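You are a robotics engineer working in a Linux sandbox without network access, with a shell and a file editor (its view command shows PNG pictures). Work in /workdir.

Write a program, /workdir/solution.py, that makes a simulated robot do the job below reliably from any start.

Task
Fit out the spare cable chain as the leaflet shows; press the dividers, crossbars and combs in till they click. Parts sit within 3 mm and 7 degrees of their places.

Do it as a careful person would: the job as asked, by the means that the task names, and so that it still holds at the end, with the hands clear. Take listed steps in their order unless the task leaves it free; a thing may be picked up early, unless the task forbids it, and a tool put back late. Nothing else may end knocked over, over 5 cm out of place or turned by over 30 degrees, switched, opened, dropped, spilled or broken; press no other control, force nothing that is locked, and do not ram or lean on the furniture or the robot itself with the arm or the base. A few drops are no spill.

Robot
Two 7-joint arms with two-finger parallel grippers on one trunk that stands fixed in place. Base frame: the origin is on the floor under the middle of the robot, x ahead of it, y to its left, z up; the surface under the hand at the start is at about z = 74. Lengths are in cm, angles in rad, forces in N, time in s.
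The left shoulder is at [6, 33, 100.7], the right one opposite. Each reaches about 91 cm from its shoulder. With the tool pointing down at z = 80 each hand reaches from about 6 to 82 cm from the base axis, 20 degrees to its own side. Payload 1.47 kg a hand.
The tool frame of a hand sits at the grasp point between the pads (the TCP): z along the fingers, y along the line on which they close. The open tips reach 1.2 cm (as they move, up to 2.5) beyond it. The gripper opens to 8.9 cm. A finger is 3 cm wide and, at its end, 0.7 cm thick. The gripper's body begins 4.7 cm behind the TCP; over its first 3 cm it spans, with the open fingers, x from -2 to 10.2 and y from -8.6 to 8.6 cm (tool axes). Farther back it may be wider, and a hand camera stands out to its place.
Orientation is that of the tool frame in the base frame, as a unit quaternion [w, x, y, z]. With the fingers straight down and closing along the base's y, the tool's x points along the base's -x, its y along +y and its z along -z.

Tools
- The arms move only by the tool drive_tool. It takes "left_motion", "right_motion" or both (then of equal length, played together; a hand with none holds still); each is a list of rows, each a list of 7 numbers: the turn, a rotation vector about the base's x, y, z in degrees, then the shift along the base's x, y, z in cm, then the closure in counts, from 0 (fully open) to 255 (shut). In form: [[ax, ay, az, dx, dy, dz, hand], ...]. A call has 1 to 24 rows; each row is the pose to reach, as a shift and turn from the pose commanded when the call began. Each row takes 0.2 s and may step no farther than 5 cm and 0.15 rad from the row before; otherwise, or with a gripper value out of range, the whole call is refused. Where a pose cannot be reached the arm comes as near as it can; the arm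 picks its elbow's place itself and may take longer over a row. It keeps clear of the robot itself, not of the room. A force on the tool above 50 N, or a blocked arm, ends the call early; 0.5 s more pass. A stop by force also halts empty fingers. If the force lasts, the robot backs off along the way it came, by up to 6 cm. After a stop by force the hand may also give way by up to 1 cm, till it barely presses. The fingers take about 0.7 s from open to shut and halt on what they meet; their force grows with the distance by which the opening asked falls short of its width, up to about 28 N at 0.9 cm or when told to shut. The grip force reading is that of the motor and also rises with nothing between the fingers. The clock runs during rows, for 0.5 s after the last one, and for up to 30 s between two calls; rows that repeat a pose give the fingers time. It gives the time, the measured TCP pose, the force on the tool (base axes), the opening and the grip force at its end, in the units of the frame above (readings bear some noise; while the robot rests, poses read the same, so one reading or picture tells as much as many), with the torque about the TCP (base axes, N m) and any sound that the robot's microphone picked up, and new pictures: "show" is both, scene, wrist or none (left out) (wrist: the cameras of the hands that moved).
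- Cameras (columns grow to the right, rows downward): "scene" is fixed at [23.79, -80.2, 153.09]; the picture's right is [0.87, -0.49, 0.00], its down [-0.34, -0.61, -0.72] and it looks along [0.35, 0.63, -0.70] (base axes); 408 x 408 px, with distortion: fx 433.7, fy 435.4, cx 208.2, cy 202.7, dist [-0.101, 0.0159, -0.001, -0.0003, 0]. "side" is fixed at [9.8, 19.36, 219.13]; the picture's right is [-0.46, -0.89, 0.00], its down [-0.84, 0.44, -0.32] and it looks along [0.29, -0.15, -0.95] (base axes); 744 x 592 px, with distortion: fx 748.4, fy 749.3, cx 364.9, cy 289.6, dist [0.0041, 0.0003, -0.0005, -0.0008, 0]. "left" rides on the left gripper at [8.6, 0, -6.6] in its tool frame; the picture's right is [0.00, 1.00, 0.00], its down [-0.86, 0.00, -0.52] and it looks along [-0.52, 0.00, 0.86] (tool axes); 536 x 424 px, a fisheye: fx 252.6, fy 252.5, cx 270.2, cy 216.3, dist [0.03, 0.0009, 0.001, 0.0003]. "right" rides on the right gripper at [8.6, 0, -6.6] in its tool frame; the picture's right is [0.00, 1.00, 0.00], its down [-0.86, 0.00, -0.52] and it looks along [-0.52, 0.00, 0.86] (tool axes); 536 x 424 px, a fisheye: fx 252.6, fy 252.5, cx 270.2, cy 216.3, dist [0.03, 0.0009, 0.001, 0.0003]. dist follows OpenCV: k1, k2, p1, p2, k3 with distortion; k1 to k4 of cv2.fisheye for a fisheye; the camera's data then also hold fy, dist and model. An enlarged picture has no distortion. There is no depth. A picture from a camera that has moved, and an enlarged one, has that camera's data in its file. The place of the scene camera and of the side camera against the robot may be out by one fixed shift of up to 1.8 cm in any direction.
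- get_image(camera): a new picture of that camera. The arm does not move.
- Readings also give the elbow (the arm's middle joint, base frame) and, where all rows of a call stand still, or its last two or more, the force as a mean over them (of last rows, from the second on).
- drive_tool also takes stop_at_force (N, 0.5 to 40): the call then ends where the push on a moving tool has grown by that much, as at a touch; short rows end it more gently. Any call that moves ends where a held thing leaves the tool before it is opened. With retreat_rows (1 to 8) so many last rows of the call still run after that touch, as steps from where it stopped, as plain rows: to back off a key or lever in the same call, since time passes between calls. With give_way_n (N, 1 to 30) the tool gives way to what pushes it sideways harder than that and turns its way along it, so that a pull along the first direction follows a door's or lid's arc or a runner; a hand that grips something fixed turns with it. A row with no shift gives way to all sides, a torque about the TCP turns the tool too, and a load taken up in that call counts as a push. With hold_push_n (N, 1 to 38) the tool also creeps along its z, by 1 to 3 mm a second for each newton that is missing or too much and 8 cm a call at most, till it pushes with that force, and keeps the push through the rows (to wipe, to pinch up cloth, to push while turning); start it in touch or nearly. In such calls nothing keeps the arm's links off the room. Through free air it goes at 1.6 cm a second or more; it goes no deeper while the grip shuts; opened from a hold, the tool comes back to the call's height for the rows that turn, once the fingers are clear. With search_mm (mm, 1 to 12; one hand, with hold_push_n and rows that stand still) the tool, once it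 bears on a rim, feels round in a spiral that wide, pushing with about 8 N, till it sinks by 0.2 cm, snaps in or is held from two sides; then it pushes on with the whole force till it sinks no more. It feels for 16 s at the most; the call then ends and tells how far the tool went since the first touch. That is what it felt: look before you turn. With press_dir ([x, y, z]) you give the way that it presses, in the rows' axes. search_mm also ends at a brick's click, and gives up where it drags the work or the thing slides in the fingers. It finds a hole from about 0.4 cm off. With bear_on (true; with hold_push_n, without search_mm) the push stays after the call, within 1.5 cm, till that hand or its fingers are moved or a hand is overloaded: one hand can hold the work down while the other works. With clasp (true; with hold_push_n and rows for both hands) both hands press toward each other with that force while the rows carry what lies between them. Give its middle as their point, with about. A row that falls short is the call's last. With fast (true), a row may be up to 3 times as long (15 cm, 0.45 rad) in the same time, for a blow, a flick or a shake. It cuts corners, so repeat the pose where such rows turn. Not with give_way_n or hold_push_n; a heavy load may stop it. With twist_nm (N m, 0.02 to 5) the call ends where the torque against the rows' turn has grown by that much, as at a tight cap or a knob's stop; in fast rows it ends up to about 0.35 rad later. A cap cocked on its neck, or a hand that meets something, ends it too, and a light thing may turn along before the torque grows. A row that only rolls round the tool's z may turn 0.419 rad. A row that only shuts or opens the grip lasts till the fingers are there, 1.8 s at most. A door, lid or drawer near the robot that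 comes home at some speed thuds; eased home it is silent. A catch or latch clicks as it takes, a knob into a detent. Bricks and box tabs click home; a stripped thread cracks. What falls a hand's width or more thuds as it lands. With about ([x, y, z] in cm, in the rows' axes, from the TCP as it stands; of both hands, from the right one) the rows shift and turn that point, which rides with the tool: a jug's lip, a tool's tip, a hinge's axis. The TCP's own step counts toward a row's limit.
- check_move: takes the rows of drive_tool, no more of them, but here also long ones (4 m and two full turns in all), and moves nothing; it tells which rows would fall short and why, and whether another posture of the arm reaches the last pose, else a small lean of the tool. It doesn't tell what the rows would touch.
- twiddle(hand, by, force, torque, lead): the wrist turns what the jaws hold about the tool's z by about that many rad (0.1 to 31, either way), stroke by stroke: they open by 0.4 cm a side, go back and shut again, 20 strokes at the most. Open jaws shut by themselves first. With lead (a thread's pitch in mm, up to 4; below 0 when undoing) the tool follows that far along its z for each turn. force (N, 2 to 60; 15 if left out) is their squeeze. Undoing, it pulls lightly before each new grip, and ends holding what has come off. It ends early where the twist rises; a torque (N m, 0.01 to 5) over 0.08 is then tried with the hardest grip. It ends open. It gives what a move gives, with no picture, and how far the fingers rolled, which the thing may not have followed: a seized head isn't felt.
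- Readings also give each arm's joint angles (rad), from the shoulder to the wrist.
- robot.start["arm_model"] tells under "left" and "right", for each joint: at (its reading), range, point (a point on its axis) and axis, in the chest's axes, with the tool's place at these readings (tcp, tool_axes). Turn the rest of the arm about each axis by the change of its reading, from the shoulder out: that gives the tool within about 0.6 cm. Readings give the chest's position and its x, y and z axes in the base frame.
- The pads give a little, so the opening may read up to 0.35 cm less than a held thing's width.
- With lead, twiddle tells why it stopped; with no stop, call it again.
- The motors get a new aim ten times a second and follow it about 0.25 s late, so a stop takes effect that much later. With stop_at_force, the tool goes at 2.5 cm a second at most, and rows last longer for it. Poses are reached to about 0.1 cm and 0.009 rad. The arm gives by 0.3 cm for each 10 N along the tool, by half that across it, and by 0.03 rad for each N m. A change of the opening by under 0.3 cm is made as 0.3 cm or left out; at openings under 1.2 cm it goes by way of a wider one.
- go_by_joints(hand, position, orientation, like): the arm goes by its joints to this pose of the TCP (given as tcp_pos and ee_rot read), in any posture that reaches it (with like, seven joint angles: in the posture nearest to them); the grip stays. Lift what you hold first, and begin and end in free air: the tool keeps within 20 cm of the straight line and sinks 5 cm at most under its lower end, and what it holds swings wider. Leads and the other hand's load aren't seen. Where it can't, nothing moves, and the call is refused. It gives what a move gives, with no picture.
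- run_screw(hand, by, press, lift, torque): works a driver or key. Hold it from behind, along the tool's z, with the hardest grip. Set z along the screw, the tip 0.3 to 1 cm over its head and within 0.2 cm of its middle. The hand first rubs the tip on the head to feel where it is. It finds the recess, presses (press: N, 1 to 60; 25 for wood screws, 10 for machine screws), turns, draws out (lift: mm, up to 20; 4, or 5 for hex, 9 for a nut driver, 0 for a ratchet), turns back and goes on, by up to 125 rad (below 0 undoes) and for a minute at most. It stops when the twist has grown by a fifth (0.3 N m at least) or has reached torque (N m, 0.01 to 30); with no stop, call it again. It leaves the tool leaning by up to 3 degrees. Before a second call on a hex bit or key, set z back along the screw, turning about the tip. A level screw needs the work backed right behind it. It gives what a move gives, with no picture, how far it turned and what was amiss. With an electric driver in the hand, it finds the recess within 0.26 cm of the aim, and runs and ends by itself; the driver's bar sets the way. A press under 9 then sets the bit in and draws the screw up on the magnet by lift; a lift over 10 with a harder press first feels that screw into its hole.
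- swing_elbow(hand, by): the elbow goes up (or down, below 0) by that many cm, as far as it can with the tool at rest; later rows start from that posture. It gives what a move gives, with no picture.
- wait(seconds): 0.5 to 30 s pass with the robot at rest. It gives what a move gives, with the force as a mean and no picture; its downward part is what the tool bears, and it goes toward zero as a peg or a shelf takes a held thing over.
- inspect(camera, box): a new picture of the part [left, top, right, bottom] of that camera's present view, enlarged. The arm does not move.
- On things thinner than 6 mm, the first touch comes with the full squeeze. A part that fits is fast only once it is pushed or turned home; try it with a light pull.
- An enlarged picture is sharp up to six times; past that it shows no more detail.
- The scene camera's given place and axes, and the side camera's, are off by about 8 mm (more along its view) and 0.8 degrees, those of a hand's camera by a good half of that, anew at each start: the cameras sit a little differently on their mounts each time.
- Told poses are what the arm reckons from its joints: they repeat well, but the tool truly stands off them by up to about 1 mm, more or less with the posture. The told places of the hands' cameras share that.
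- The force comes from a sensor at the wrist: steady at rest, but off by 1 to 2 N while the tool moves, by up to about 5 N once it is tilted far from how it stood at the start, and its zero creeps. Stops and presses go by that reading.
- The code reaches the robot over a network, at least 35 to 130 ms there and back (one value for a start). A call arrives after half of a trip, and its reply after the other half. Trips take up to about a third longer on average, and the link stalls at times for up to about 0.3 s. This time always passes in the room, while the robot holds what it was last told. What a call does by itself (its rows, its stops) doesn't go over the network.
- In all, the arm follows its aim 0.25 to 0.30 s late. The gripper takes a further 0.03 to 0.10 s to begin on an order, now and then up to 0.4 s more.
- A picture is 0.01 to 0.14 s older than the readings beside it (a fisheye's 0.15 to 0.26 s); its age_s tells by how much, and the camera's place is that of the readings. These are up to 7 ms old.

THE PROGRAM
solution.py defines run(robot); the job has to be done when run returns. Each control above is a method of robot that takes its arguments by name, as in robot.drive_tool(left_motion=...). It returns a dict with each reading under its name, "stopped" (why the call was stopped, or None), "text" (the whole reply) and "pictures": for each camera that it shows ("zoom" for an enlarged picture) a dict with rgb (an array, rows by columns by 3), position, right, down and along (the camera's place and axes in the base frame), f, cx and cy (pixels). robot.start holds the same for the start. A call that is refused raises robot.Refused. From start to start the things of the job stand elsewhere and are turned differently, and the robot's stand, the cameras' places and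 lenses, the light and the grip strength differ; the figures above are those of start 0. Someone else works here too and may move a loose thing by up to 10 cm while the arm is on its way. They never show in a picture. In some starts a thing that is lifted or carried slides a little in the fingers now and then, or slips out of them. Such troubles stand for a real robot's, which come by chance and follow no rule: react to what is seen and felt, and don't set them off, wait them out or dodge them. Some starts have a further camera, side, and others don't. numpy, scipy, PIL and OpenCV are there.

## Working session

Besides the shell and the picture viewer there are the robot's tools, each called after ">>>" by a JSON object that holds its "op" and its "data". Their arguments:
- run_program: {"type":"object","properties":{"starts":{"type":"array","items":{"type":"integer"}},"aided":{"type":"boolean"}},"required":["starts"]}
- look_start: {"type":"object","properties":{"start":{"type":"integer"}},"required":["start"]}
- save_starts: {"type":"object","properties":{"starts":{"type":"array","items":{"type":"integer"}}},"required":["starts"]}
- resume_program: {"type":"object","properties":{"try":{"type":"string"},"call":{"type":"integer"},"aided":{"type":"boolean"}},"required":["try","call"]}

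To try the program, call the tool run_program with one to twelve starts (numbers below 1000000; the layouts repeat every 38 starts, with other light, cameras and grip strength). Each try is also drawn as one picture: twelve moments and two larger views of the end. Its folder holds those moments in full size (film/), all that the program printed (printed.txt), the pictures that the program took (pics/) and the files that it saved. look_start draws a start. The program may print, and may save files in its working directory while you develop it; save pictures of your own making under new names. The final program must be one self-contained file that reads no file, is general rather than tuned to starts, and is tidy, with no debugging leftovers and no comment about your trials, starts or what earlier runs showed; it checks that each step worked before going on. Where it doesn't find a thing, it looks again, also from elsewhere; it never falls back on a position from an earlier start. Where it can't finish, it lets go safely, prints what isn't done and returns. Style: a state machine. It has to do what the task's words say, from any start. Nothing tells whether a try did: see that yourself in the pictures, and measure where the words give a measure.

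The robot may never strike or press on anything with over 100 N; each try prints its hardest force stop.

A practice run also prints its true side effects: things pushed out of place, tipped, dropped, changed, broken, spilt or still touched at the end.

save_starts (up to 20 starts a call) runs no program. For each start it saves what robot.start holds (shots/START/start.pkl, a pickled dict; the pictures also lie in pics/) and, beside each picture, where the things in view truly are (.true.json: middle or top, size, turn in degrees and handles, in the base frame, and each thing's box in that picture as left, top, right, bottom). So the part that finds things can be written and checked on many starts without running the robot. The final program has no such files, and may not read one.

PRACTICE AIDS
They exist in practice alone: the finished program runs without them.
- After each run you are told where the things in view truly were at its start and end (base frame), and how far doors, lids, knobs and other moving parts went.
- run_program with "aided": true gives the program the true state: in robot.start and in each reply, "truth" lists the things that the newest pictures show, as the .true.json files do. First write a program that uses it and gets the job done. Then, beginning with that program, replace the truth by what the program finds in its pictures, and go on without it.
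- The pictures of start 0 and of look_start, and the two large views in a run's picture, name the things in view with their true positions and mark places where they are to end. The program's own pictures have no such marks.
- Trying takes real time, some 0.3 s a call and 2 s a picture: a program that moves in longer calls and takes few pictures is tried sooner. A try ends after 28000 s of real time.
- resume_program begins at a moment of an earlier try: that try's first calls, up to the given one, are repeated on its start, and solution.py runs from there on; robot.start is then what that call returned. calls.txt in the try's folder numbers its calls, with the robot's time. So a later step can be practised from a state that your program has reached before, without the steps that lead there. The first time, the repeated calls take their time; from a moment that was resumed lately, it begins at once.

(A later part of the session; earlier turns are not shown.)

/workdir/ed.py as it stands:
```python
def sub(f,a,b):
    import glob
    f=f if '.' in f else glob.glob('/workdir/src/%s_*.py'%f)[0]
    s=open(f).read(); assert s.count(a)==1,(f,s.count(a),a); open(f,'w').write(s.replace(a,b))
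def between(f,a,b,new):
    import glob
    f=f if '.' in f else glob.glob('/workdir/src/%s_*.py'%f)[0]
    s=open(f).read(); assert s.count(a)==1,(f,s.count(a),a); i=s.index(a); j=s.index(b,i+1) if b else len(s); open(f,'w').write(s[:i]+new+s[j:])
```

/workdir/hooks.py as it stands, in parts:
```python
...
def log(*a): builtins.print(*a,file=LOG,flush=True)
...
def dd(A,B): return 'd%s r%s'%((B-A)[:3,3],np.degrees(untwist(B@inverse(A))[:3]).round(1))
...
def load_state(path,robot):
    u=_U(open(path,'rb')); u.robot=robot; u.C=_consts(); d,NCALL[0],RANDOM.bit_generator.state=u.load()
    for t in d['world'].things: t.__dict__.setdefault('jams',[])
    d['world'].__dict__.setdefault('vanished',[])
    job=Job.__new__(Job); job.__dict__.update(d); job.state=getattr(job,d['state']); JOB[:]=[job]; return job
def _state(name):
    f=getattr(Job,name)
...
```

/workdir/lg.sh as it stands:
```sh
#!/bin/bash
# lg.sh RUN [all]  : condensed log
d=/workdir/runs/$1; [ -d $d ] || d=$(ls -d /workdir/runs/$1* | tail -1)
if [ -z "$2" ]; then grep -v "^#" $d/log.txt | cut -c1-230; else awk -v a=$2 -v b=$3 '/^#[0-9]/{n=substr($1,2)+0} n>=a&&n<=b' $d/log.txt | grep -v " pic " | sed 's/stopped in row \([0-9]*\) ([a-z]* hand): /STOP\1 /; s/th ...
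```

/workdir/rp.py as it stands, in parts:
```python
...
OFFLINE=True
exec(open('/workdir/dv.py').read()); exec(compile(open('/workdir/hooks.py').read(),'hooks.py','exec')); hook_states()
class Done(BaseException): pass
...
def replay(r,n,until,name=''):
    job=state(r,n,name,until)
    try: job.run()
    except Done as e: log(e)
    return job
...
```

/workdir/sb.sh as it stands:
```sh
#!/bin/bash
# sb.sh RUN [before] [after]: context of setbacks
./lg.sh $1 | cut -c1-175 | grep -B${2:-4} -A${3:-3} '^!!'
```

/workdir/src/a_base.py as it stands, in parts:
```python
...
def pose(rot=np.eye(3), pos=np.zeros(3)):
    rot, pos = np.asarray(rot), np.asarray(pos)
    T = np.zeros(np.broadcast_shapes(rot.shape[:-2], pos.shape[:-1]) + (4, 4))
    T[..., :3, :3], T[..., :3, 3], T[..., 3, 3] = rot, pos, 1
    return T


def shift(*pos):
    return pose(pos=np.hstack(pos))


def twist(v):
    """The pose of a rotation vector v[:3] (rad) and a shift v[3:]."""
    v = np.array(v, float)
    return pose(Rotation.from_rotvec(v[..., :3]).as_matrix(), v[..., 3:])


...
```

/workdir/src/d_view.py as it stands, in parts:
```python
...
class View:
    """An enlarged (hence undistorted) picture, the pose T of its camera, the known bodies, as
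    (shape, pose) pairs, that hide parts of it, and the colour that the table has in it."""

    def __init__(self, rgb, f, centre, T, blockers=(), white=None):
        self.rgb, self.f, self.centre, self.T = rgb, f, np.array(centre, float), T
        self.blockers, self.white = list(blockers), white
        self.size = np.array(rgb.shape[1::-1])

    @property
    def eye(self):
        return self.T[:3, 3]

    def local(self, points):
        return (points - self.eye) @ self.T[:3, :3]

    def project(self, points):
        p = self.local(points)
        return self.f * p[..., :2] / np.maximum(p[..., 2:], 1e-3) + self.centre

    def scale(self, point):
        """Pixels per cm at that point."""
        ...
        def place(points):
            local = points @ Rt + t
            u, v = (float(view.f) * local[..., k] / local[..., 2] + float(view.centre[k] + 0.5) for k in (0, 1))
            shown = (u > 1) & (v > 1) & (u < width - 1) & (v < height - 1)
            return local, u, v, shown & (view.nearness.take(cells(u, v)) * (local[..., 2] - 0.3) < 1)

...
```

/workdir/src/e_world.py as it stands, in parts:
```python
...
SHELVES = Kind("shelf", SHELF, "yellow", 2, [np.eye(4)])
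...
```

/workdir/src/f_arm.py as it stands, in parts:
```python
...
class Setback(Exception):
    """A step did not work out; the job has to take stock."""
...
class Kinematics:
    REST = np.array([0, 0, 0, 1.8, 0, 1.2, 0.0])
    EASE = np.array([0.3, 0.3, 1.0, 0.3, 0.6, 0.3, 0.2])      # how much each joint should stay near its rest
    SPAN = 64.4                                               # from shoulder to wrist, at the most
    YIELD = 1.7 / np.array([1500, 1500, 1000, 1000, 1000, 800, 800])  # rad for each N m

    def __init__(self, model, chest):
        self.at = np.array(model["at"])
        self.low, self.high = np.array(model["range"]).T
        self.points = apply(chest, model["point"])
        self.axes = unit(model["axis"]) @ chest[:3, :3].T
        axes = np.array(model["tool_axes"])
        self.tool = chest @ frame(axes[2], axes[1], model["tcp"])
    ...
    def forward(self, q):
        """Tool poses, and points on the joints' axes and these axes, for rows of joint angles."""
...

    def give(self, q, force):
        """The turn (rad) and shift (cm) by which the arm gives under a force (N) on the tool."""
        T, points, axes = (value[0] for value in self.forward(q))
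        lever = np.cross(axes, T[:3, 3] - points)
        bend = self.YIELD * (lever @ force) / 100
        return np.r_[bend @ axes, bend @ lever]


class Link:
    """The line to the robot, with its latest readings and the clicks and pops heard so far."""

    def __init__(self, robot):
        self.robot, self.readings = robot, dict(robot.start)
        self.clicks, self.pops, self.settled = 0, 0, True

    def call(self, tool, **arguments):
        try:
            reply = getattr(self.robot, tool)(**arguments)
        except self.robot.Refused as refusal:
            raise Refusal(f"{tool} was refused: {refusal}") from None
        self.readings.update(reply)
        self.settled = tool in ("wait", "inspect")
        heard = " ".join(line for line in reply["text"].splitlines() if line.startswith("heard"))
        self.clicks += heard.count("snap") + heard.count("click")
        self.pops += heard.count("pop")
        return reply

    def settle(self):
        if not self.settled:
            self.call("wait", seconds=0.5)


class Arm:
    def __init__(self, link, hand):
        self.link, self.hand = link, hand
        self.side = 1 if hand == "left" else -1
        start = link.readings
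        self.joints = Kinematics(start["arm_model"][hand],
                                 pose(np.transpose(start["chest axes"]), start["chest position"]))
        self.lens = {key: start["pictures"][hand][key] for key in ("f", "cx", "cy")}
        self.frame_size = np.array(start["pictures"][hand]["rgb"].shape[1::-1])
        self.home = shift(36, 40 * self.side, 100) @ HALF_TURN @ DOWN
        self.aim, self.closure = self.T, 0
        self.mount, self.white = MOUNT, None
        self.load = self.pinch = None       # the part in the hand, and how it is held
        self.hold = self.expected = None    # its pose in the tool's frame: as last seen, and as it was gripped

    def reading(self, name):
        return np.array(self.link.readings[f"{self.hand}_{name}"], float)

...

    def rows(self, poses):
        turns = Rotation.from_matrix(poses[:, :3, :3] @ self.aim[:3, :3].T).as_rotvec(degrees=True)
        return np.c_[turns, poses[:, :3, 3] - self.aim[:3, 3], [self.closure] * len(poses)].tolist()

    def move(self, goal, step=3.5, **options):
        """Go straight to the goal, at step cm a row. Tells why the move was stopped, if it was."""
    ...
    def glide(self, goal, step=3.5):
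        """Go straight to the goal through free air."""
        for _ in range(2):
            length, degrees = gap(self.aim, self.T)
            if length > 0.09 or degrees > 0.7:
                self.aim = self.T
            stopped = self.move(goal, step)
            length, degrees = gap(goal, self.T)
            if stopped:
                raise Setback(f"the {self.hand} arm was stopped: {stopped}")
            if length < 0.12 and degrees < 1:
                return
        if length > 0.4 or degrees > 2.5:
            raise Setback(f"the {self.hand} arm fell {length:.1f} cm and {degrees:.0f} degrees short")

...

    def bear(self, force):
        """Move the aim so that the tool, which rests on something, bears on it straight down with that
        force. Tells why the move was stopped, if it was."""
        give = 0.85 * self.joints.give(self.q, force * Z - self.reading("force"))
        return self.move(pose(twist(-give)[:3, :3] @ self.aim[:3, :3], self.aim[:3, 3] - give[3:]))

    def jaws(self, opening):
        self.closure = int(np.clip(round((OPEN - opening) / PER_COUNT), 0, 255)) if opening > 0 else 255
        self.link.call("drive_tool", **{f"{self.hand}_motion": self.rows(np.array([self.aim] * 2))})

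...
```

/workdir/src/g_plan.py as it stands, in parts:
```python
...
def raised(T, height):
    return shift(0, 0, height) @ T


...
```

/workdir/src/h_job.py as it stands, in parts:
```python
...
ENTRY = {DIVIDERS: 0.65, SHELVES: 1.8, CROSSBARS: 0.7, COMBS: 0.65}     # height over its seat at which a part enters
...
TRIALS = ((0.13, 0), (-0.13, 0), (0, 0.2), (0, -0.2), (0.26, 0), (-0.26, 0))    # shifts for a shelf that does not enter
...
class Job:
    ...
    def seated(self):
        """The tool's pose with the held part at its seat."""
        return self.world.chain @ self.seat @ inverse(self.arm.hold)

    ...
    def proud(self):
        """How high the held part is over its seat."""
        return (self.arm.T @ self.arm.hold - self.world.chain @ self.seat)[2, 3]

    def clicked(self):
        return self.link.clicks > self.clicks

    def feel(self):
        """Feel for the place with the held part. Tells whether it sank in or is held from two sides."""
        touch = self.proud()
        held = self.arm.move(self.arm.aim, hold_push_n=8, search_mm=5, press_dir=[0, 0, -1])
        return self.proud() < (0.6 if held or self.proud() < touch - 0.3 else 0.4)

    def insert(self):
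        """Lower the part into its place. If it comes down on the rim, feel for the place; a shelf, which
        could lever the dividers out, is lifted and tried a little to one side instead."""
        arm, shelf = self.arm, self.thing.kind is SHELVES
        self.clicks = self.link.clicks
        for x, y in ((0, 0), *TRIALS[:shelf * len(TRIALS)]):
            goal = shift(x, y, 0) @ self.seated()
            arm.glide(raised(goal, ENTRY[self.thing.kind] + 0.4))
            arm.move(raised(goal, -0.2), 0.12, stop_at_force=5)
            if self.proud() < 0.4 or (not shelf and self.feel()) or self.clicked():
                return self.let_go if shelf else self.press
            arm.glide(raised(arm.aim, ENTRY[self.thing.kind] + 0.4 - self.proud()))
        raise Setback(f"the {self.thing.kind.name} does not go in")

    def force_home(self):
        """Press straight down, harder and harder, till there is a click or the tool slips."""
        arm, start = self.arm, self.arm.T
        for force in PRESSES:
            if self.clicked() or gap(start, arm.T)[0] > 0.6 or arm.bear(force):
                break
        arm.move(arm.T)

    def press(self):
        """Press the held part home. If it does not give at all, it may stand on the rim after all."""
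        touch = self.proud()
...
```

```bash
cd /workdir && cat > t24.py <<'EOF'
exec(open('rp.py').read())
_r=Arm.rows
def rows(self,poses):
    r=_r(self,poses); log('      rows',np.array(r[-1][:6]),'aim-T',dd(self.T,self.aim)); return r
Arm.rows=rows
job=replay(sys.argv[1],int(sys.argv[2]),int(sys.argv[3]),'insert')
a=job.arm; log(np.array([a.joints.give(a.q,f*10) for f in np.eye(3)])[:,3:])
EOF
python t24.py 039_111 818 830 | cut -c1-200; python t24.py 039_102 453 466 | cut -c1-200
```

```text
== insert comb call 818 cpu 0 setbacks 0
      rows [-0.01  0.   -0.01 -0.02  0.02 -2.11] aim-T d[-0.06 -0.01  0.01] r[-0.2 -0.2 -0. ]
#819 1016 drive l 1  [62.07, 23.78, 79.87] F [0.0, -0.4, 0.8] w 1.2 27.8 
      rows [ 0.   -0.    0.    0.    0.   -1.25] aim-T d[-0.03 -0.01 -0.04] r[-0.3 -0.1 -0. ]
#820 1018 drive l 11 {'stop_at_force': 5} [62.03, 23.7, 79.41] F [-0.4, -0.4, 1.0] w 1.2 27.7 stopped in row 7 (left hand): the force on the tool changed by as much as was asked; the commanded pose no
      rows [0. 0. 0. 0. 0. 0.] aim-T d[0.01 0.07 0.  ] r[-0.3 -0.2 -0. ]
#821 1036 drive l 1 {'hold_push_n': 8, 'search_mm': 5, 'press_dir': [0, 0, -1]} [62.04, 23.64, 78.99] F [-1.3, 10.3, 7.7] w 1.2 28.6  the left tool went since the first touch: [0.01, -0.09, -0.41]
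== press comb call 821 cpu 0 setbacks 0
      rows [ 0.37  0.19  0.66 -0.    0.86 -0.13] aim-T d[0.   0.13 0.42] r[-1.3 -0.7 -0.1]
#822 1036 drive l 1  [62.0, 23.7, 78.99] F [-0.3, 1.3, 7.5] w 1.2 28.3 
      rows [ 0.12  0.48  0.08 -0.25  0.15 -0.36] aim-T d[0.04 0.92 0.29] r[-0.6 -0.1  0.2]
#823 1037 drive l 1  [62.0, 23.71, 78.98] F [-0.6, 0.4, 12.4] w 1.2 27.7 
      rows [ 0.09  0.5   0.02 -0.27  0.07 -0.37] aim-T d[-0.21  1.06 -0.06] r[-0.2  0.4  0.3]
#824 1038 drive l 1  [61.96, 23.71, 78.97] F [3.2, -0.8, 14.6] w 1.2 27.9 
      rows [ 0.06  0.41 -0.02 -0.22  0.01 -0.36] aim-T d[-0.45  1.13 -0.41] r[-0.3  0.9  0.3]
#825 1039 drive l 1  [61.99, 23.76, 78.87] F [4.8, 0.3, 18.1] w 1.2 27.9  heard: snap
      rows [-0.26 -1.17 -0.26  0.7  -1.1   0.67] aim-T d[-0.7   1.1  -0.67] r[0.3 1.2 0.3]
#826 1040 drive l 1  [62.0, 23.74, 78.86] F [-7.4, 12.3, 15.2] w 1.2 27.6 
== let_go comb call 826 cpu 0 setbacks 0
      rows [0. 0. 0. 0. 0. 0.] aim-T d[-0.01  0.02  0.01] r[-0.3 -0.1 -0.3]
#827 1042 drive l 2  [61.99, 23.75, 78.86] F [-0.1, -0.2, 1.0] w 1.85 0.0 
      rows [ 0.    0.    0.    0.02 -0.02  2.5 ] aim-T d[0.   0.01 0.01] r[-0.2 -0.  -0.2]
#828 1043 drive l 3  [61.83, 22.87, 80.53] F [-1.0, 2.6, 0.1] w 1.93 1.6  heard: pop
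      rows [-0.34 -0.69  0.11  0.18  0.87  0.84] aim-T d[0. 0. 0.] r[0. 0. 0.]
#829 1044 drive l 2  [62.1, 23.56, 81.52] F [0.1, -0.3, 1.0] w 1.85 0.1 
      rows [ 0.12 -0.    0.11 -0.09  0.18  4.85] aim-T d[0. 0. 0.] r[0. 0. 0.]
#830 1045 drive l 2  [61.96, 23.73, 86.34] F [-0.1, -0.2, 0.8] w 1.85 0.2 
== check comb call 830 cpu 0 setbacks 0
end of tape
[[ 0.42  0.09  0.39]
 [ 0.09  0.95 -0.06]
 [ 0.39 -0.06  0.64]]
== insert crossbar call 451 cpu 0 setbacks 0
      rows [-0.   -0.    0.02  0.01  0.01 -2.11] aim-T d[ 0.   -0.01 -0.02] r[ 0.   0.2 -0.1]
#452 580 drive l 1  [61.4, -2.33, 82.05] F [-0.3, -0.1, -0.3] w 2.2 21.7 
      rows [ 0.   0.   0.   0.   0.  -1.3] aim-T d[ 0.01 -0.06  0.07] r[ 0.   0.1 -0.1]
#453 582 drive l 11 {'stop_at_force': 5} [61.52, -2.36, 81.54] F [3.6, -0.7, -1.4] w 2.2 22.1 stopped in row 8 (left hand): the force on the tool changed by as much as was asked; the commanded pose no
      rows [0. 0. 0. 0. 0. 0.] aim-T d[-0.11 -0.03  0.  ] r[ 0.   0.4 -0.1]
#454 599 drive l 1 {'hold_push_n': 8, 'search_mm': 5, 'press_dir': [0, 0, -1]} [61.57, -2.33, 81.05] F [-5.2, -7.8, 9.7] w 2.23 21.5  the left tool went since the first touch: [0.05, 0.04, -0.13]
== press crossbar call 454 cpu 0 setbacks 0
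      rows [-0.44  0.15 -0.58 -0.44 -0.79  0.11] aim-T d[-0.16 -0.06  0.49] r[ 0.8 -0.5  1.7]
#455 600 drive l 1  [61.57, -2.35, 81.05] F [-1.0, -0.9, 8.7] w 2.23 22.1 
      rows [ 0.18  0.4  -0.08 -0.24  0.01 -0.37] aim-T d[-0.61 -0.83  0.6 ] r[ 0.3 -0.4  1.3]
#456 601 drive l 1  [61.56, -2.37, 81.04] F [2.5, -1.2, 12.0] w 2.23 21.7 
      rows [ 0.21  0.3   0.02 -0.12  0.12 -0.37] aim-T d[-0.84 -0.81  0.24] r[0.1 0.3 1.3]
#457 602 drive l 1  [61.56, -2.36, 81.04] F [0.9, -0.4, 15.7] w 2.23 21.6 
      rows [ 0.32  0.49  0.01 -0.22  0.16 -0.52] aim-T d[-0.96 -0.7  -0.13] r[0.3 0.4 1.3]
#458 602 drive l 1  [61.53, -2.35, 80.93] F [4.8, -3.3, 19.7] w 2.23 21.6  heard: snap
      rows [-0.77 -0.59 -1.52  1.15  0.55  0.54] aim-T d[-1.15 -0.55 -0.54] r[0.8 0.6 1.5]
#459 603 drive l 1  [61.58, -2.33, 80.9] F [-10.8, -5.3, 17.0] w 2.35 21.7 
== let_go crossbar call 459 cpu 0 setbacks 0
      rows [0. 0. 0. 0. 0. 0.] aim-T d[-0.05 -0.02  0.03] r[ 0.7 -0.6  1.8]
#460 605 drive l 2  [61.64, -2.32, 80.83] F [-0.2, 0.0, 0.1] w 2.96 0.0 
      rows [ 0.81 -0.58  1.95 -0.07 -0.02  2.6 ] aim-T d[0. 0. 0.] r[0. 0. 0.]
#461 606 drive l 3  [61.97, -1.71, 82.49] F [-0.6, -4.3, 2.0] w 3.07 2.7  heard: pop
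      rows [-0.67  0.36  0.92 -0.4  -0.63  0.94] aim-T d[0. 0. 0.] r[0. 0. 0.]
#462 607 drive l 2  [61.59, -1.94, 83.21] F [0.0, 0.1, 0.0] w 2.96 0.0 
!! let_go: the left arm fell 0.5 cm and 1 degrees short
== recover crossbar call 462 cpu 0 setbacks 1
      rows [ 0.    0.    0.    0.06 -0.01  3.  ] aim-T d[0. 0. 0.] r[0. 0. 0.]
#463 609 drive l 4  [61.61, -2.06, 86.26] F [-0.1, -0.1, 0.0] w 2.96 0.1 
      rows [ 0.    0.    0.    0.04  0.11 -0.05] aim-T d[0. 0. 0.] r[0. 0. 0.]
#464 609 drive l 1  [61.68, -1.92, 86.16] F [-0.2, -0.2, 0.3] w 2.96 0.0 
      rows [0.   0.   0.   0.   0.   2.79] aim-T d[-0.03 -0.03  0.05] r[0. 0. 0.]
#465 610 drive l 1  [61.73, -1.93, 88.98] F [0.1, -0.6, 1.1] w 2.96 0.0 
== locate crossbar call 465 cpu 0 setbacks 1
#466 613 go_by l 0  [35.97, 39.99, 99.98] F [0.1, -0.2, 0.3] w 2.96 0.0 
end of tape
[[ 0.26  0.    0.24]
 [ 0.    0.29 -0.06]
 [ 0.24 -0.06  0.43]]
```

```bash
cd /workdir && python - <<'EOF'
exec(open('ed.py').read())
sub('f','''    YIELD = 1.7 / np.array([1500, 1500, 1000, 1000, 1000, 800, 800])  # rad for each N m''',
'''    YIELD = 1.7 / np.array([1500, 1500, 1000, 1000, 1000, 800, 65])   # rad for each N m''')
between('f','    def give(self, q, force):','\n\nclass Link','''    def give(self, q, wrench):
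        """The turn (rad) and shift (cm) by which the arm gives under a torque (N m) and force (N) on the tool."""
        T, points, axes = (value[0] for value in self.forward(q))
        lever = np.cross(axes, T[:3, 3] - points)
        bend = self.YIELD * (axes @ wrench[:3] + lever @ wrench[3:] / 100)
        return np.r_[bend @ axes, bend @ lever]
''')
sub('f','''        self.aim, self.closure = self.T, 0
''','''        self.aim, self.closure = self.T, 0
        self.zero = np.zeros(6)             # what the wrist's sensor last read in free air
''')
sub('f','''    def rows(self, poses):''','''    @property
    def wrench(self):
        return np.r_[self.reading("moment"), self.reading("force")] - self.zero

    def rows(self, poses):''')
sub('f','''            if length < 0.12 and degrees < 1:
                return
''','''            self.zero = self.zero + self.wrench
            if length < 0.12 and degrees < 1:
                return
''')
between('f','    def bear(self, force):','    def jaws(','''    def give_way(self, wrench):
        """Move the aim so that this much of the load comes off the tool. Tells why that was stopped, if it was."""
        give = 0.85 * self.joints.give(self.q, wrench)
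        return self.move(pose(twist(give)[:3, :3] @ self.aim[:3, :3], self.aim[:3, 3] + give[3:]))

    def bear(self, force):
        """Make the tool, which rests on something, bear on it straight down with that force."""
        return self.give_way(np.r_[0, 0, 0, self.wrench[3:] - force * Z])

    def relax(self):
        """Give way till the tool is free of load, so that it stays where it is when the jaws open."""
        for _ in range(5):
            if np.linalg.norm(self.wrench * [10, 10, 15, 1, 1, 0.5]) < 3:
                break
            self.give_way(self.wrench)
        self.aim = self.T

''')
sub('h','''press_dir=[0, 0, -1])
''','''press_dir=[0, 0, -1])
        self.arm.relax()
''')
between('h','    def insert(self):','    def force_home','''    def sink(self):
        """Let the held part, which touches its place, slide in; feel for the place if it does not."""
        for force in (8, 9, 10):
            if self.proud() < 0.3 or self.clicked() or self.arm.bear(force):
                break
        return self.proud() < 0.3 or self.clicked() or self.feel()

    def insert(self):
        """Lower the part into its place. A shelf, which could lever the dividers out, is not pressed: if
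        it comes down on them it is lifted and tried a little to one side."""
        arm, shelf = self.arm, self.thing.kind is SHELVES
        self.clicks = self.link.clicks
        for x, y in ((0, 0), *TRIALS[:shelf * len(TRIALS)]):
            goal = shift(x, y, 0) @ self.seated()
            arm.glide(raised(goal, ENTRY[self.thing.kind] + 0.4))
            arm.move(raised(goal, -0.2), 0.12, stop_at_force=5)
            if self.proud() < 0.4 or (not shelf and self.sink()) or self.clicked():
                return self.let_go if shelf else self.press
            arm.glide(raised(arm.aim, ENTRY[self.thing.kind] + 0.4 - self.proud()))
        raise Setback(f"the {self.thing.kind.name} does not go in")

''')
sub('h','''        arm.move(arm.T)

''','''        arm.move(arm.T)
        arm.relax()

''')
sub('hooks.py',"    d['world'].__dict__.setdefault('vanished',[])\n","    d['world'].__dict__.setdefault('vanished',[])\n    for a in d['arms']: a.__dict__.setdefault('zero',np.zeros(6))\n")
EOF
for r in 100 101 102 103 104; do echo "######## $r"; ./sb.sh 039_start$r 3 5; done
```

```text
######## 100
    pick right pass pinch1 cost 6.5 gap 1.3 tilt 15 bite 0.50 (1.3s)
== pick comb call 774 cpu 113 setbacks 0.5
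    verify 0.88 n331 d[-0.09  0.22 -0.01] r[ 0.8 -0.1  0. ]  (0.1s)
!! pick: the right hand has lost what it held
== recover comb call 783 cpu 113 setbacks 1.5
== locate comb call 787 cpu 113 setbacks 1.5
    relocate True 0.86 d[-0.15 -0.19 -0.08] r[-0.9  0.2  0.2] at [ 80.19 -23.47  74.59] tilt 90  (0.3s)
== decide comb call 794 cpu 114 setbacks 1.5
    pick right pass pinch1 cost 6.4 gap 1.3 tilt 15 bite 0.50 (1.2s)
######## 101
== measure crossbar call 584 cpu 68 setbacks 0
    see 0.96 n151 d[-0.   -0.02  0.01] r[ 0.1 -0.   0.1] hold [ 0.01 -0.01  2.43]  (0.1s)
== carry crossbar call 586 cpu 69 setbacks 0
!! carry: the left arm was stopped: stopped (left hand): the held thing left the tool; the commanded pose is now the measured one
== recover crossbar call 587 cpu 69 setbacks 1
== locate crossbar call 589 cpu 69 setbacks 1
    refit_chain True 0.66 n670 moved [-0.02 -0.09 -0.01] now [61.36 -5.07 74.01] r[ 0.   0.  -0.1] (0.1s)
    relocate True 0.85 d[ 0.26 -0.01 -0.94] r[ -3.6  -1.4 -44.8] at [61.2 18.3 75. ] tilt 4  (0.8s)
== decide crossbar call 597 cpu 70 setbacks 1
--
    pick right pass pinch1 cost 4.1 gap 1.3 tilt 0 bite 0.63 (7.1s)
== pick comb call 736 cpu 87 setbacks 0
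    verify 0.91 n237 d[-0.07  0.   -0.06] r[ 0.1  0.3 -0.1]  (0.1s)
!! pick: the right hand has lost what it held
== recover comb call 745 cpu 87 setbacks 1
== locate comb call 749 cpu 87 setbacks 1
    relocate True 0.89 d[ 0.17  0.24 -0.03] r[-0.1 -0.3  1.1] at [ 34.15 -21.75  74.59] tilt 90  (0.3s)
== decide comb call 756 cpu 88 setbacks 1
    pick right pass pinch1 cost 4.6 gap 1.3 tilt 0 bite 0.63 (6.6s)
######## 102
== insert crossbar call 451 cpu 78 setbacks 0
== press crossbar call 454 cpu 78 setbacks 0
== let_go crossbar call 459 cpu 78 setbacks 0
!! let_go: the left arm fell 0.5 cm and 1 degrees short
== recover crossbar call 462 cpu 78 setbacks 1
== locate crossbar call 465 cpu 78 setbacks 1
    refit_chain True 0.68 n661 moved [-0.05 -0.01 -0.  ] now [61.4  10.02 73.97] r[0.1 0.  0.1] (0.1s)
    relocate True 0.82 d[-0.03 -0.38  0.2 ] r[  0.1  34.5 176.5] at [61.44 -2.75 79.26] tilt 22  (1.2s)
== decide crossbar call 473 cpu 79 setbacks 1
--
    refit_chain True 0.62 n694 moved [ 0.02 -0.04  0.  ] now [61.44  9.99 73.98] r[0. 0. 0.] (0.1s)
    verify 0.43 n204 d[ 0.2   0.18 -0.  ] r[-0.  -0.2 -0.4]  (0.0s)
    verify 0.31 n204 d[ 0.17 -0.12  0.  ] r[-0.  0. -0.]  (0.0s)
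!! check: the crossbar is not in its place
== recover crossbar call 600 cpu 88 setbacks 1
== locate crossbar call 600 cpu 88 setbacks 1
    refit_chain True 0.63 n685 moved [ 0.03 -0.01  0.01] now [61.48  9.98 73.98] r[0.  0.  0.1] (0.1s)
    relocate True 0.81 d[ 1.8  -0.07 -1.4 ] r[  0.3 -22.3   1.4] at [63.24 22.31 77.68] tilt 22  (1.3s)
== decide crossbar call 607 cpu 90 setbacks 1
######## 103
    pick right pass pinch0 cost 4.1 gap 1.3 tilt 0 bite 1.13 (1.5s)
== pick shelf call 365 cpu 59 setbacks 0
    verify 0.95 n177 d[ 0.   -0.03 -0.01] r[-0.   0.3 -0.1]  (0.0s)
!! pick: the jaws shut to 1.2 cm on the shelf, not to 2.4
== recover shelf call 375 cpu 59 setbacks 1
== locate shelf call 377 cpu 59 setbacks 1
    relocate True 0.84 d[-7.42  5.77 -0.28] r[  0.   -0.  171.6] at [ 64.31 -35.01  75.79] tilt 0  (0.6s)
== locate shelf call 385 cpu 60 setbacks 1.25
    relocate True 0.82 d[ 0.09 -0.01  0.  ] r[ 0.  -0.   0.1] at [ 64.4  -35.02  75.79] tilt 0  (0.3s)
--
== measure shelf call 404 cpu 61 setbacks 1.25
    see 0.89 n117 d[0.   0.04 0.01] r[-0.3  0.   0.1] hold [-0.04  0.    2.32]  (0.1s)
== hand_over shelf call 406 cpu 62 setbacks 1.25
!! hand_over: the right arm was stopped: stopped (right hand): the held thing left the tool; the commanded pose is now the measured one
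== recover shelf call 407 cpu 62 setbacks 2.25
== locate shelf call 409 cpu 62 setbacks 2.25
    refit_chain True 0.60 n707 moved [-0.07 -0.02 -0.  ] now [61.42 -5.03 73.97] r[-0.  0.  0.] (0.2s)
    relocate True 0.86 d[-6.04 -1.23 -5.68] r[-39.5 -20.5  44.8] at [ 51.69 -22.35  74.39] tilt 4  (0.9s)
== locate shelf call 416 cpu 63 setbacks 2.5
######## 104
    see 0.78 n73 d[-0.01  0.02  0.09] r[-0.   0.2 -0. ] hold [-0.01  0.02  2.46]  (0.2s)
    refit_chain True 0.77 n326 moved [ 0.01 -0.04  0.  ] now [56.5  -0.   73.97] r[-0.   0.   0.1] (0.1s)
== insert divider call 149 cpu 33 setbacks 0.5
!! insert: the divider does not go in
== recover divider call 154 cpu 33 setbacks 1.5
== measure divider call 157 cpu 33 setbacks 1.5
    see 0.76 n72 d[0.02 0.01 0.02] r[ 0. -0. -0.] hold [0.02 0.01 2.39]  (0.2s)
== carry divider call 159 cpu 33 setbacks 1.5
== align divider call 160 cpu 34 setbacks 1.5
--
    see 0.79 n210 d[ 0.05 -0.01  0.1 ] r[ 1.8 -0.3  0.1] hold [ 0.52 -1.68  2.82]  (0.2s)
== hand_over divider call 326 cpu 69 setbacks 1.5
    see 0.80 n205 d[ 0.02 -0.02  0.13] r[ 2.5 -0.3  0.1] hold [ 0.48 -1.69  2.85]  (0.1s)
!! hand_over: the right arm was stopped: stopped (left hand): the held thing left the tool; the commanded pose is now the measured one
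== recover divider call 342 cpu 69 setbacks 2.5
== locate divider call 344 cpu 69 setbacks 2.5
    relocate True 0.62 d[ 1.81 -5.05 -0.97] r[-33.3 -31.   29.6] at [45.7  -5.07 74.95] tilt 96  (3.3s)
== locate divider call 352 cpu 73 setbacks 2.75
    refit_chain True 0.84 n346 moved [-0.05 -0.01 -0.  ] now [56.39  0.02 73.99] r[ 0.  0. -0.] (0.2s)
--
== decide crossbar call 633 cpu 109 setbacks 0
    pick right set pinch0 cost 1.3 gap 1.3 tilt 0 bite 1.13 (1.5s)
== pick crossbar call 633 cpu 110 setbacks 0
!! pick: the right arm fell 1.7 cm and 0 degrees short
== recover crossbar call 638 cpu 110 setbacks 1
== locate crossbar call 640 cpu 110 setbacks 1
    relocate True 0.77 d[-0.05  0.02  0.01] r[-0.  0.  0.] at [32.14 30.38 74.68] tilt 0  (0.2s)
== decide crossbar call 648 cpu 111 setbacks 1
    pick right set pinch0 cost 1.3 gap 1.3 tilt 0 bite 1.13 (1.3s)
== pick crossbar call 648 cpu 112 setbacks 1
!! pick: the right arm fell 1.3 cm and 0 degrees short
== recover crossbar call 653 cpu 112 setbacks 2
== choose crossbar call 654 cpu 112 setbacks 2
== locate crossbar call 654 cpu 112 setbacks 2
!! locate: the right arm finds no free way
== recover crossbar call 654 cpu 113 setbacks 3
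== locate crossbar call 654 cpu 113 setbacks 3
    relocate True 0.84 d[-0.03  0.01 -0.05] r[ -0.1  -0.  179.8] at [31.79  1.11 74.67] tilt 0  (0.2s)
== decide crossbar call 662 cpu 113 setbacks 3
    pick right set pinch0 cost 1.1 gap 1.3 tilt 0 bite 1.13 (1.4s)
```

```bash
cd /workdir && ./lg.sh 039_start102 570 596; echo; ./lg.sh 039_start104 138 172; echo; ./lg.sh 039_start108 110 150
```

```text
    see 0.90 n145 d[-0.33 -0.04  0.08] r[-0.   1.  -0.1] hold [-0.38  0.    2.14]  (0.2s)
== carry crossbar call 571 cpu 87 setbacks 0
#572 742 go_by l 0  [61.83, 22.31, 89.0] F [-0.1, 0.2, -0.1] w 2.2 22.1 
== align crossbar call 572 cpu 87 setbacks 0
#573 743 drive l 1  [61.83, 22.39, 88.88] F [-0.1, 0.0, -0.1] w 2.2 21.9 
    refit_chain True 0.57 n320 moved [0.06 0.07 0.01] now [61.49 10.05 73.99] r[0.  0.  0.1] (0.1s)
    see 0.82 n149 d[-0.01 -0.01 -0.07] r[-0.2  0.7 -0.1] hold [-0.39 -0.    2.07]  (0.2s)
#577 746 drive l 2  [61.93, 22.45, 84.35] F [-0.1, -0.1, -0.1] w 2.2 21.7 
    refit_chain True 0.61 n316 moved [-0.05 -0.02 -0.01] now [61.44 10.03 73.97] r[0.  0.  0.1] (0.1s)
== insert crossbar call 579 cpu 88 setbacks 0
#580 748 drive l 1  [61.86, 22.4, 82.27] F [-0.3, 0.2, -0.3] w 2.2 21.4 
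#581 750 drive l 11 {sf: 5} [61.86, 22.41, 81.84] F [-0.5, 0.0, 0.8] w 2.2 21.7 STOP8 force
#582 761 drive l 1 {'hold_push_n': 8, 'search_mm': 5, 'press_dir': [0, 0, -1]} [62.41, 22.59, 81.3] F [2.3, 0.7, -0.7] w 2.2 22.0 STOP1 it sank and bears again, or is held from two sides the left tool went since the first touch: [0.38, 0.23, -0.54]
== press crossbar call 582 cpu 88 setbacks 0
#583 762 drive l 1  [62.39, 22.54, 81.24] F [3.8, -0.9, 2.5] w 2.2 22.0 
#584 763 drive l 1  [62.39, 22.54, 81.22] F [3.9, -1.3, 8.4] w 2.2 21.8 
#585 763 drive l 1  [62.37, 22.52, 81.15] F [5.8, -1.2, 11.9] w 2.2 22.0 
#586 764 drive l 1  [62.33, 22.52, 80.89] F [9.2, -2.0, 11.8] w 2.2 22.3 
#587 765 drive l 1  [62.16, 22.52, 80.26] F [11.5, -2.0, 10.4] w 2.2 22.0 
#588 766 drive l 1  [62.16, 22.52, 80.27] F [2.1, 0.9, -0.1] w 2.2 22.0 
== let_go crossbar call 588 cpu 88 setbacks 0
#589 767 drive l 2  [62.12, 22.48, 80.25] F [-0.1, 0.1, 0.1] w 2.87 0.1 
#590 768 drive l 3  [62.09, 22.47, 82.83] F [-0.1, 0.1, 0.3] w 2.87 0.1 
#591 769 drive l 2  [62.11, 22.43, 87.74] F [0.0, 0.5, -0.4] w 2.87 0.1 
== check crossbar call 591 cpu 88 setbacks 0
    verify 0.53 n190 d[ 0.06 -0.04 -0.06] r[-0.1  0.   0.1]  (0.1s)
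#594 772 go_by l 0  [54.54, 26.5, 96.35] F [0.0, 0.0, 0.0] w 2.87 0.0 
#595 773 drive l 1  [54.54, 26.5, 96.37] F [-0.2, 0.1, 0.2] w 2.87 0.0 

#138 172 go_by r 0  [35.98, -39.99, 99.95] F [-0.3, 0.7, 0.4] w 3.65 0.0 
== measure divider call 138 cpu 32 setbacks 0.5
    see 0.74 n75 d[-0.    0.02  0.09] r[-0.   0.4 -0. ] hold [-0.    0.02  2.46]  (0.2s)
== carry divider call 140 cpu 33 setbacks 0.5
#141 176 go_by l 0  [47.29, 0.05, 93.23] F [0.2, 0.1, 0.1] w 0.4 26.0 
#142 177 go_by l 0  [58.23, 6.23, 89.0] F [0.1, 0.1, 0.3] w 0.4 26.1 
== align divider call 142 cpu 33 setbacks 0.5
#143 178 drive l 1  [58.16, 6.24, 86.8] F [0.3, -0.2, 0.3] w 0.4 25.4 
    refit_chain True 0.78 n331 moved [ 0.1  -0.02  0.  ] now [56.49  0.03 73.97] r[-0.   0.   0.1] (0.1s)
    see 0.78 n73 d[-0.01  0.02  0.09] r[-0.   0.2 -0. ] hold [-0.01  0.02  2.46]  (0.2s)
#147 181 drive l 2  [58.34, 6.14, 82.33] F [0.0, -0.2, 0.6] w 0.4 26.2 
    refit_chain True 0.77 n326 moved [ 0.01 -0.04  0.  ] now [56.5  -0.   73.97] r[-0.   0.   0.1] (0.1s)
== insert divider call 149 cpu 33 setbacks 0.5
#150 183 drive l 1  [58.26, 6.22, 80.24] F [0.2, 0.1, 0.3] w 0.4 25.8 
#151 185 drive l 11 {sf: 5} [58.34, 6.15, 79.71] F [0.4, 0.0, 0.7] w 0.4 25.9 STOP9 force
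#152 193 drive l 1 {'hold_push_n': 8, 'search_mm': 5, 'press_dir': [0, 0, -1]} [59.15, 7.0, 79.69] F [-2.3, 1.6, 9.7] w 0.4 25.9  the left tool went since the first touch: [0.72, 0.86, -0.02]
#153 194 drive l 1  [58.22, 6.04, 79.82] F [0.2, -0.1, 0.5] w 0.4 25.3 
#154 196 drive l 1  [58.28, 6.18, 80.23] F [0.4, -0.1, 0.5] w 0.4 25.9 
!! insert: the divider does not go in
== recover divider call 154 cpu 33 setbacks 1.5
#155 197 drive l 2  [58.28, 6.18, 80.25] F [0.3, -0.1, 0.5] w 0.4 26.2 
#156 198 drive l 2  [58.26, 6.29, 82.2] F [0.4, -0.1, 0.2] w 0.4 25.8 
#157 199 drive l 2  [58.26, 6.16, 88.98] F [0.2, 0.1, -0.4] w 0.4 25.4 
== measure divider call 157 cpu 33 setbacks 1.5
    see 0.76 n72 d[0.02 0.01 0.02] r[ 0. -0. -0.] hold [0.02 0.01 2.39]  (0.2s)
== carry divider call 159 cpu 33 setbacks 1.5
#160 201 go_by l 0  [58.36, 6.21, 89.0] F [0.6, 0.0, 0.4] w 0.4 26.3 
== align divider call 160 cpu 34 setbacks 1.5
#161 202 drive l 1  [58.24, 6.22, 86.74] F [0.3, 0.1, 0.6] w 0.4 26.2 
    refit_chain True 0.76 n336 moved [-0.04  0.04  0.  ] now [56.46  0.03 73.97] r[-0.   0.   0.1] (0.1s)
    see 0.78 n72 d[0.02 0.01 0.02] r[-0.  -0.2 -0. ] hold [0.02 0.01 2.39]  (0.2s)
#165 205 drive l 2  [58.3, 6.28, 82.3] F [0.6, 0.1, 1.0] w 0.4 26.2 
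    refit_chain True 0.85 n324 moved [ 0.06 -0.01  0.  ] now [56.51  0.03 73.97] r[0.  0.  0.1] (0.1s)
== insert divider call 167 cpu 34 setbacks 1.5
#168 207 drive l 1  [58.33, 6.24, 80.09] F [0.4, 0.3, 0.5] w 0.4 25.5 
#169 209 drive l 11 {sf: 5} [58.31, 6.26, 79.56] F [0.2, 0.4, 0.4] w 0.4 26.0 STOP9 force
#170 226 drive l 1 {'hold_push_n': 8, 'search_mm': 5, 'press_dir': [0, 0, -1]} [58.32, 6.36, 79.16] F [-5.8, 2.7, 12.2] w 0.4 26.2  the left tool went since the first touch: [-0.03, 0.09, -0.41]
== press divider call 170 cpu 34 setbacks 1.5
#171 227 drive l 1  [58.31, 6.34, 79.16] F [-4.6, 3.1, 11.5] w 0.4 26.0 
#172 228 drive l 1  [58.3, 6.33, 79.16] F [0.1, -0.6, 11.5] w 0.4 26.2 

    see 0.71 n83 d[0.01 0.   0.  ] r[-0. -0. -0.] hold [0.01 0.   2.37]  (0.2s)
== carry divider call 111 cpu 29 setbacks 0
#112 138 go_by l 0  [50.34, 5.44, 92.9] F [0.0, 0.2, -0.4] w 0.4 26.2 
#113 140 go_by l 0  [58.44, 6.39, 89.02] F [0.1, -0.7, -0.3] w 0.4 25.5 
== align divider call 113 cpu 29 setbacks 0
#114 141 drive l 1  [58.27, 6.33, 86.71] F [-0.3, -0.3, -0.4] w 0.4 26.1 
    refit_chain True 0.79 n325 moved [-0.06 -0.17  0.03] now [56.47  0.   74.  ] r[-0.  -0.   0.1] (0.1s)
    see 0.66 n77 d[-0.01  0.01 -0.09] r[ 0.  -0.6  0. ] hold [-0.01  0.01  2.28]  (0.2s)
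#118 144 drive l 2  [58.24, 6.18, 82.17] F [-0.6, -0.3, -0.1] w 0.4 25.9 
    refit_chain True 0.80 n320 moved [0.02 0.01 0.01] now [56.5   0.01 74.  ] r[-0.  -0.   0.1] (0.1s)
== insert divider call 120 cpu 29 setbacks 0
#121 146 drive l 1  [58.27, 6.24, 80.09] F [0.0, -0.7, -0.7] w 0.4 25.8 
#122 148 drive l 11 {sf: 5} [58.28, 6.17, 79.87] F [0.3, -0.2, -0.1] w 0.4 25.8 STOP6 force
#123 165 drive l 1 {'hold_push_n': 8, 'search_mm': 5, 'press_dir': [0, 0, -1]} [58.39, 6.01, 79.8] F [-3.7, -0.2, 9.6] w 0.4 25.6  the left tool went since the first touch: [0.1, -0.14, -0.09]
#124 166 drive l 1  [58.33, 6.33, 79.81] F [-0.6, -1.9, 3.6] w 0.4 25.1 
#125 166 drive l 1  [58.29, 6.39, 79.94] F [-0.2, -0.5, -0.1] w 0.4 26.3 
!! insert: the divider does not go in
== recover divider call 125 cpu 29 setbacks 1
#126 167 drive l 2  [58.29, 6.35, 80.02] F [-0.2, -0.4, -0.2] w 0.4 26.0 
#127 168 drive l 3  [58.25, 6.42, 82.07] F [0.4, 0.1, -0.1] w 0.4 25.5 
#128 169 drive l 1  [58.36, 6.38, 81.92] F [0.2, -0.2, -0.4] w 0.4 26.1 
#129 170 drive l 3  [58.31, 6.31, 88.92] F [0.3, -0.5, -0.7] w 0.4 26.2 
== measure divider call 129 cpu 29 setbacks 1
    see 0.38 n82 d[-0.  0. -0.] r[-0. -0. -0.] hold [-0.    0.    2.37]  (0.2s)
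!! measure: the divider is not seen in the hand
== recover divider call 131 cpu 30 setbacks 2
#132 173 drive l 2  [58.34, 6.3, 88.94] F [0.4, -0.2, -0.4] w 0.4 25.8 
== measure divider call 132 cpu 30 setbacks 2
    see 0.63 n62 d[-0.39  0.01  0.08] r[-0.1 -3.8 -0.1] hold [-0.39  0.01  2.45]  (0.2s)
== carry divider call 134 cpu 30 setbacks 2
#135 175 go_by l 0  [58.34, 6.02, 88.97] F [-0.1, -0.9, -0.6] w 0.4 26.5 
== align divider call 135 cpu 30 setbacks 2
#136 176 drive l 1  [58.34, 5.99, 86.83] F [0.1, -0.2, 0.0] w 0.4 25.8 
    refit_chain True 0.80 n333 moved [ 0.08 -0.01  0.  ] now [56.58  0.01 74.01] r[-0. -0.  0.] (0.1s)
    see 0.68 n60 d[-0.  0.  0.] r[0.1 0.1 0.1] hold [-0.4   0.01  2.45]  (0.1s)
#140 179 drive l 2  [58.42, 6.0, 82.4] F [0.1, -0.2, -0.6] w 0.4 26.0 
    refit_chain True 0.81 n317 moved [-0.1   0.01 -0.01] now [56.48  0.02 74.  ] r[-0.  0.  0.] (0.1s)
== insert divider call 142 cpu 30 setbacks 2
#143 181 drive l 1  [58.32, 5.98, 80.23] F [-0.2, -0.2, -0.2] w 0.4 26.5 
#144 184 drive l 11 {sf: 5} [58.32, 5.97, 79.38] F [0.0, -0.4, 0.3] w 0.4 26.2 STOP11 force
== press divider call 144 cpu 30 setbacks 2
#145 185 drive l 1  [58.26, 5.95, 79.37] F [1.5, -2.0, 4.0] w 0.4 25.8 
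#146 186 drive l 1  [58.25, 5.95, 79.36] F [4.3, -1.4, 9.5] w 0.4 25.6 
#147 186 drive l 1  [58.26, 5.96, 79.35] F [3.3, -1.6, 13.6] w 0.4 25.5 
#148 187 drive l 1  [58.25, 5.95, 79.34] F [5.5, -3.7, 17.5] w 0.4 26.1 
#149 188 drive l 1  [58.28, 5.97, 79.27] F [6.9, -3.6, 20.9] w 0.4 26.3  heard: snap
#150 189 drive l 1  [58.3, 5.99, 79.28] F [0.3, -0.5, 0.1] w 0.4 26.4 
== let_go divider call 150 cpu 30 setbacks 2
```

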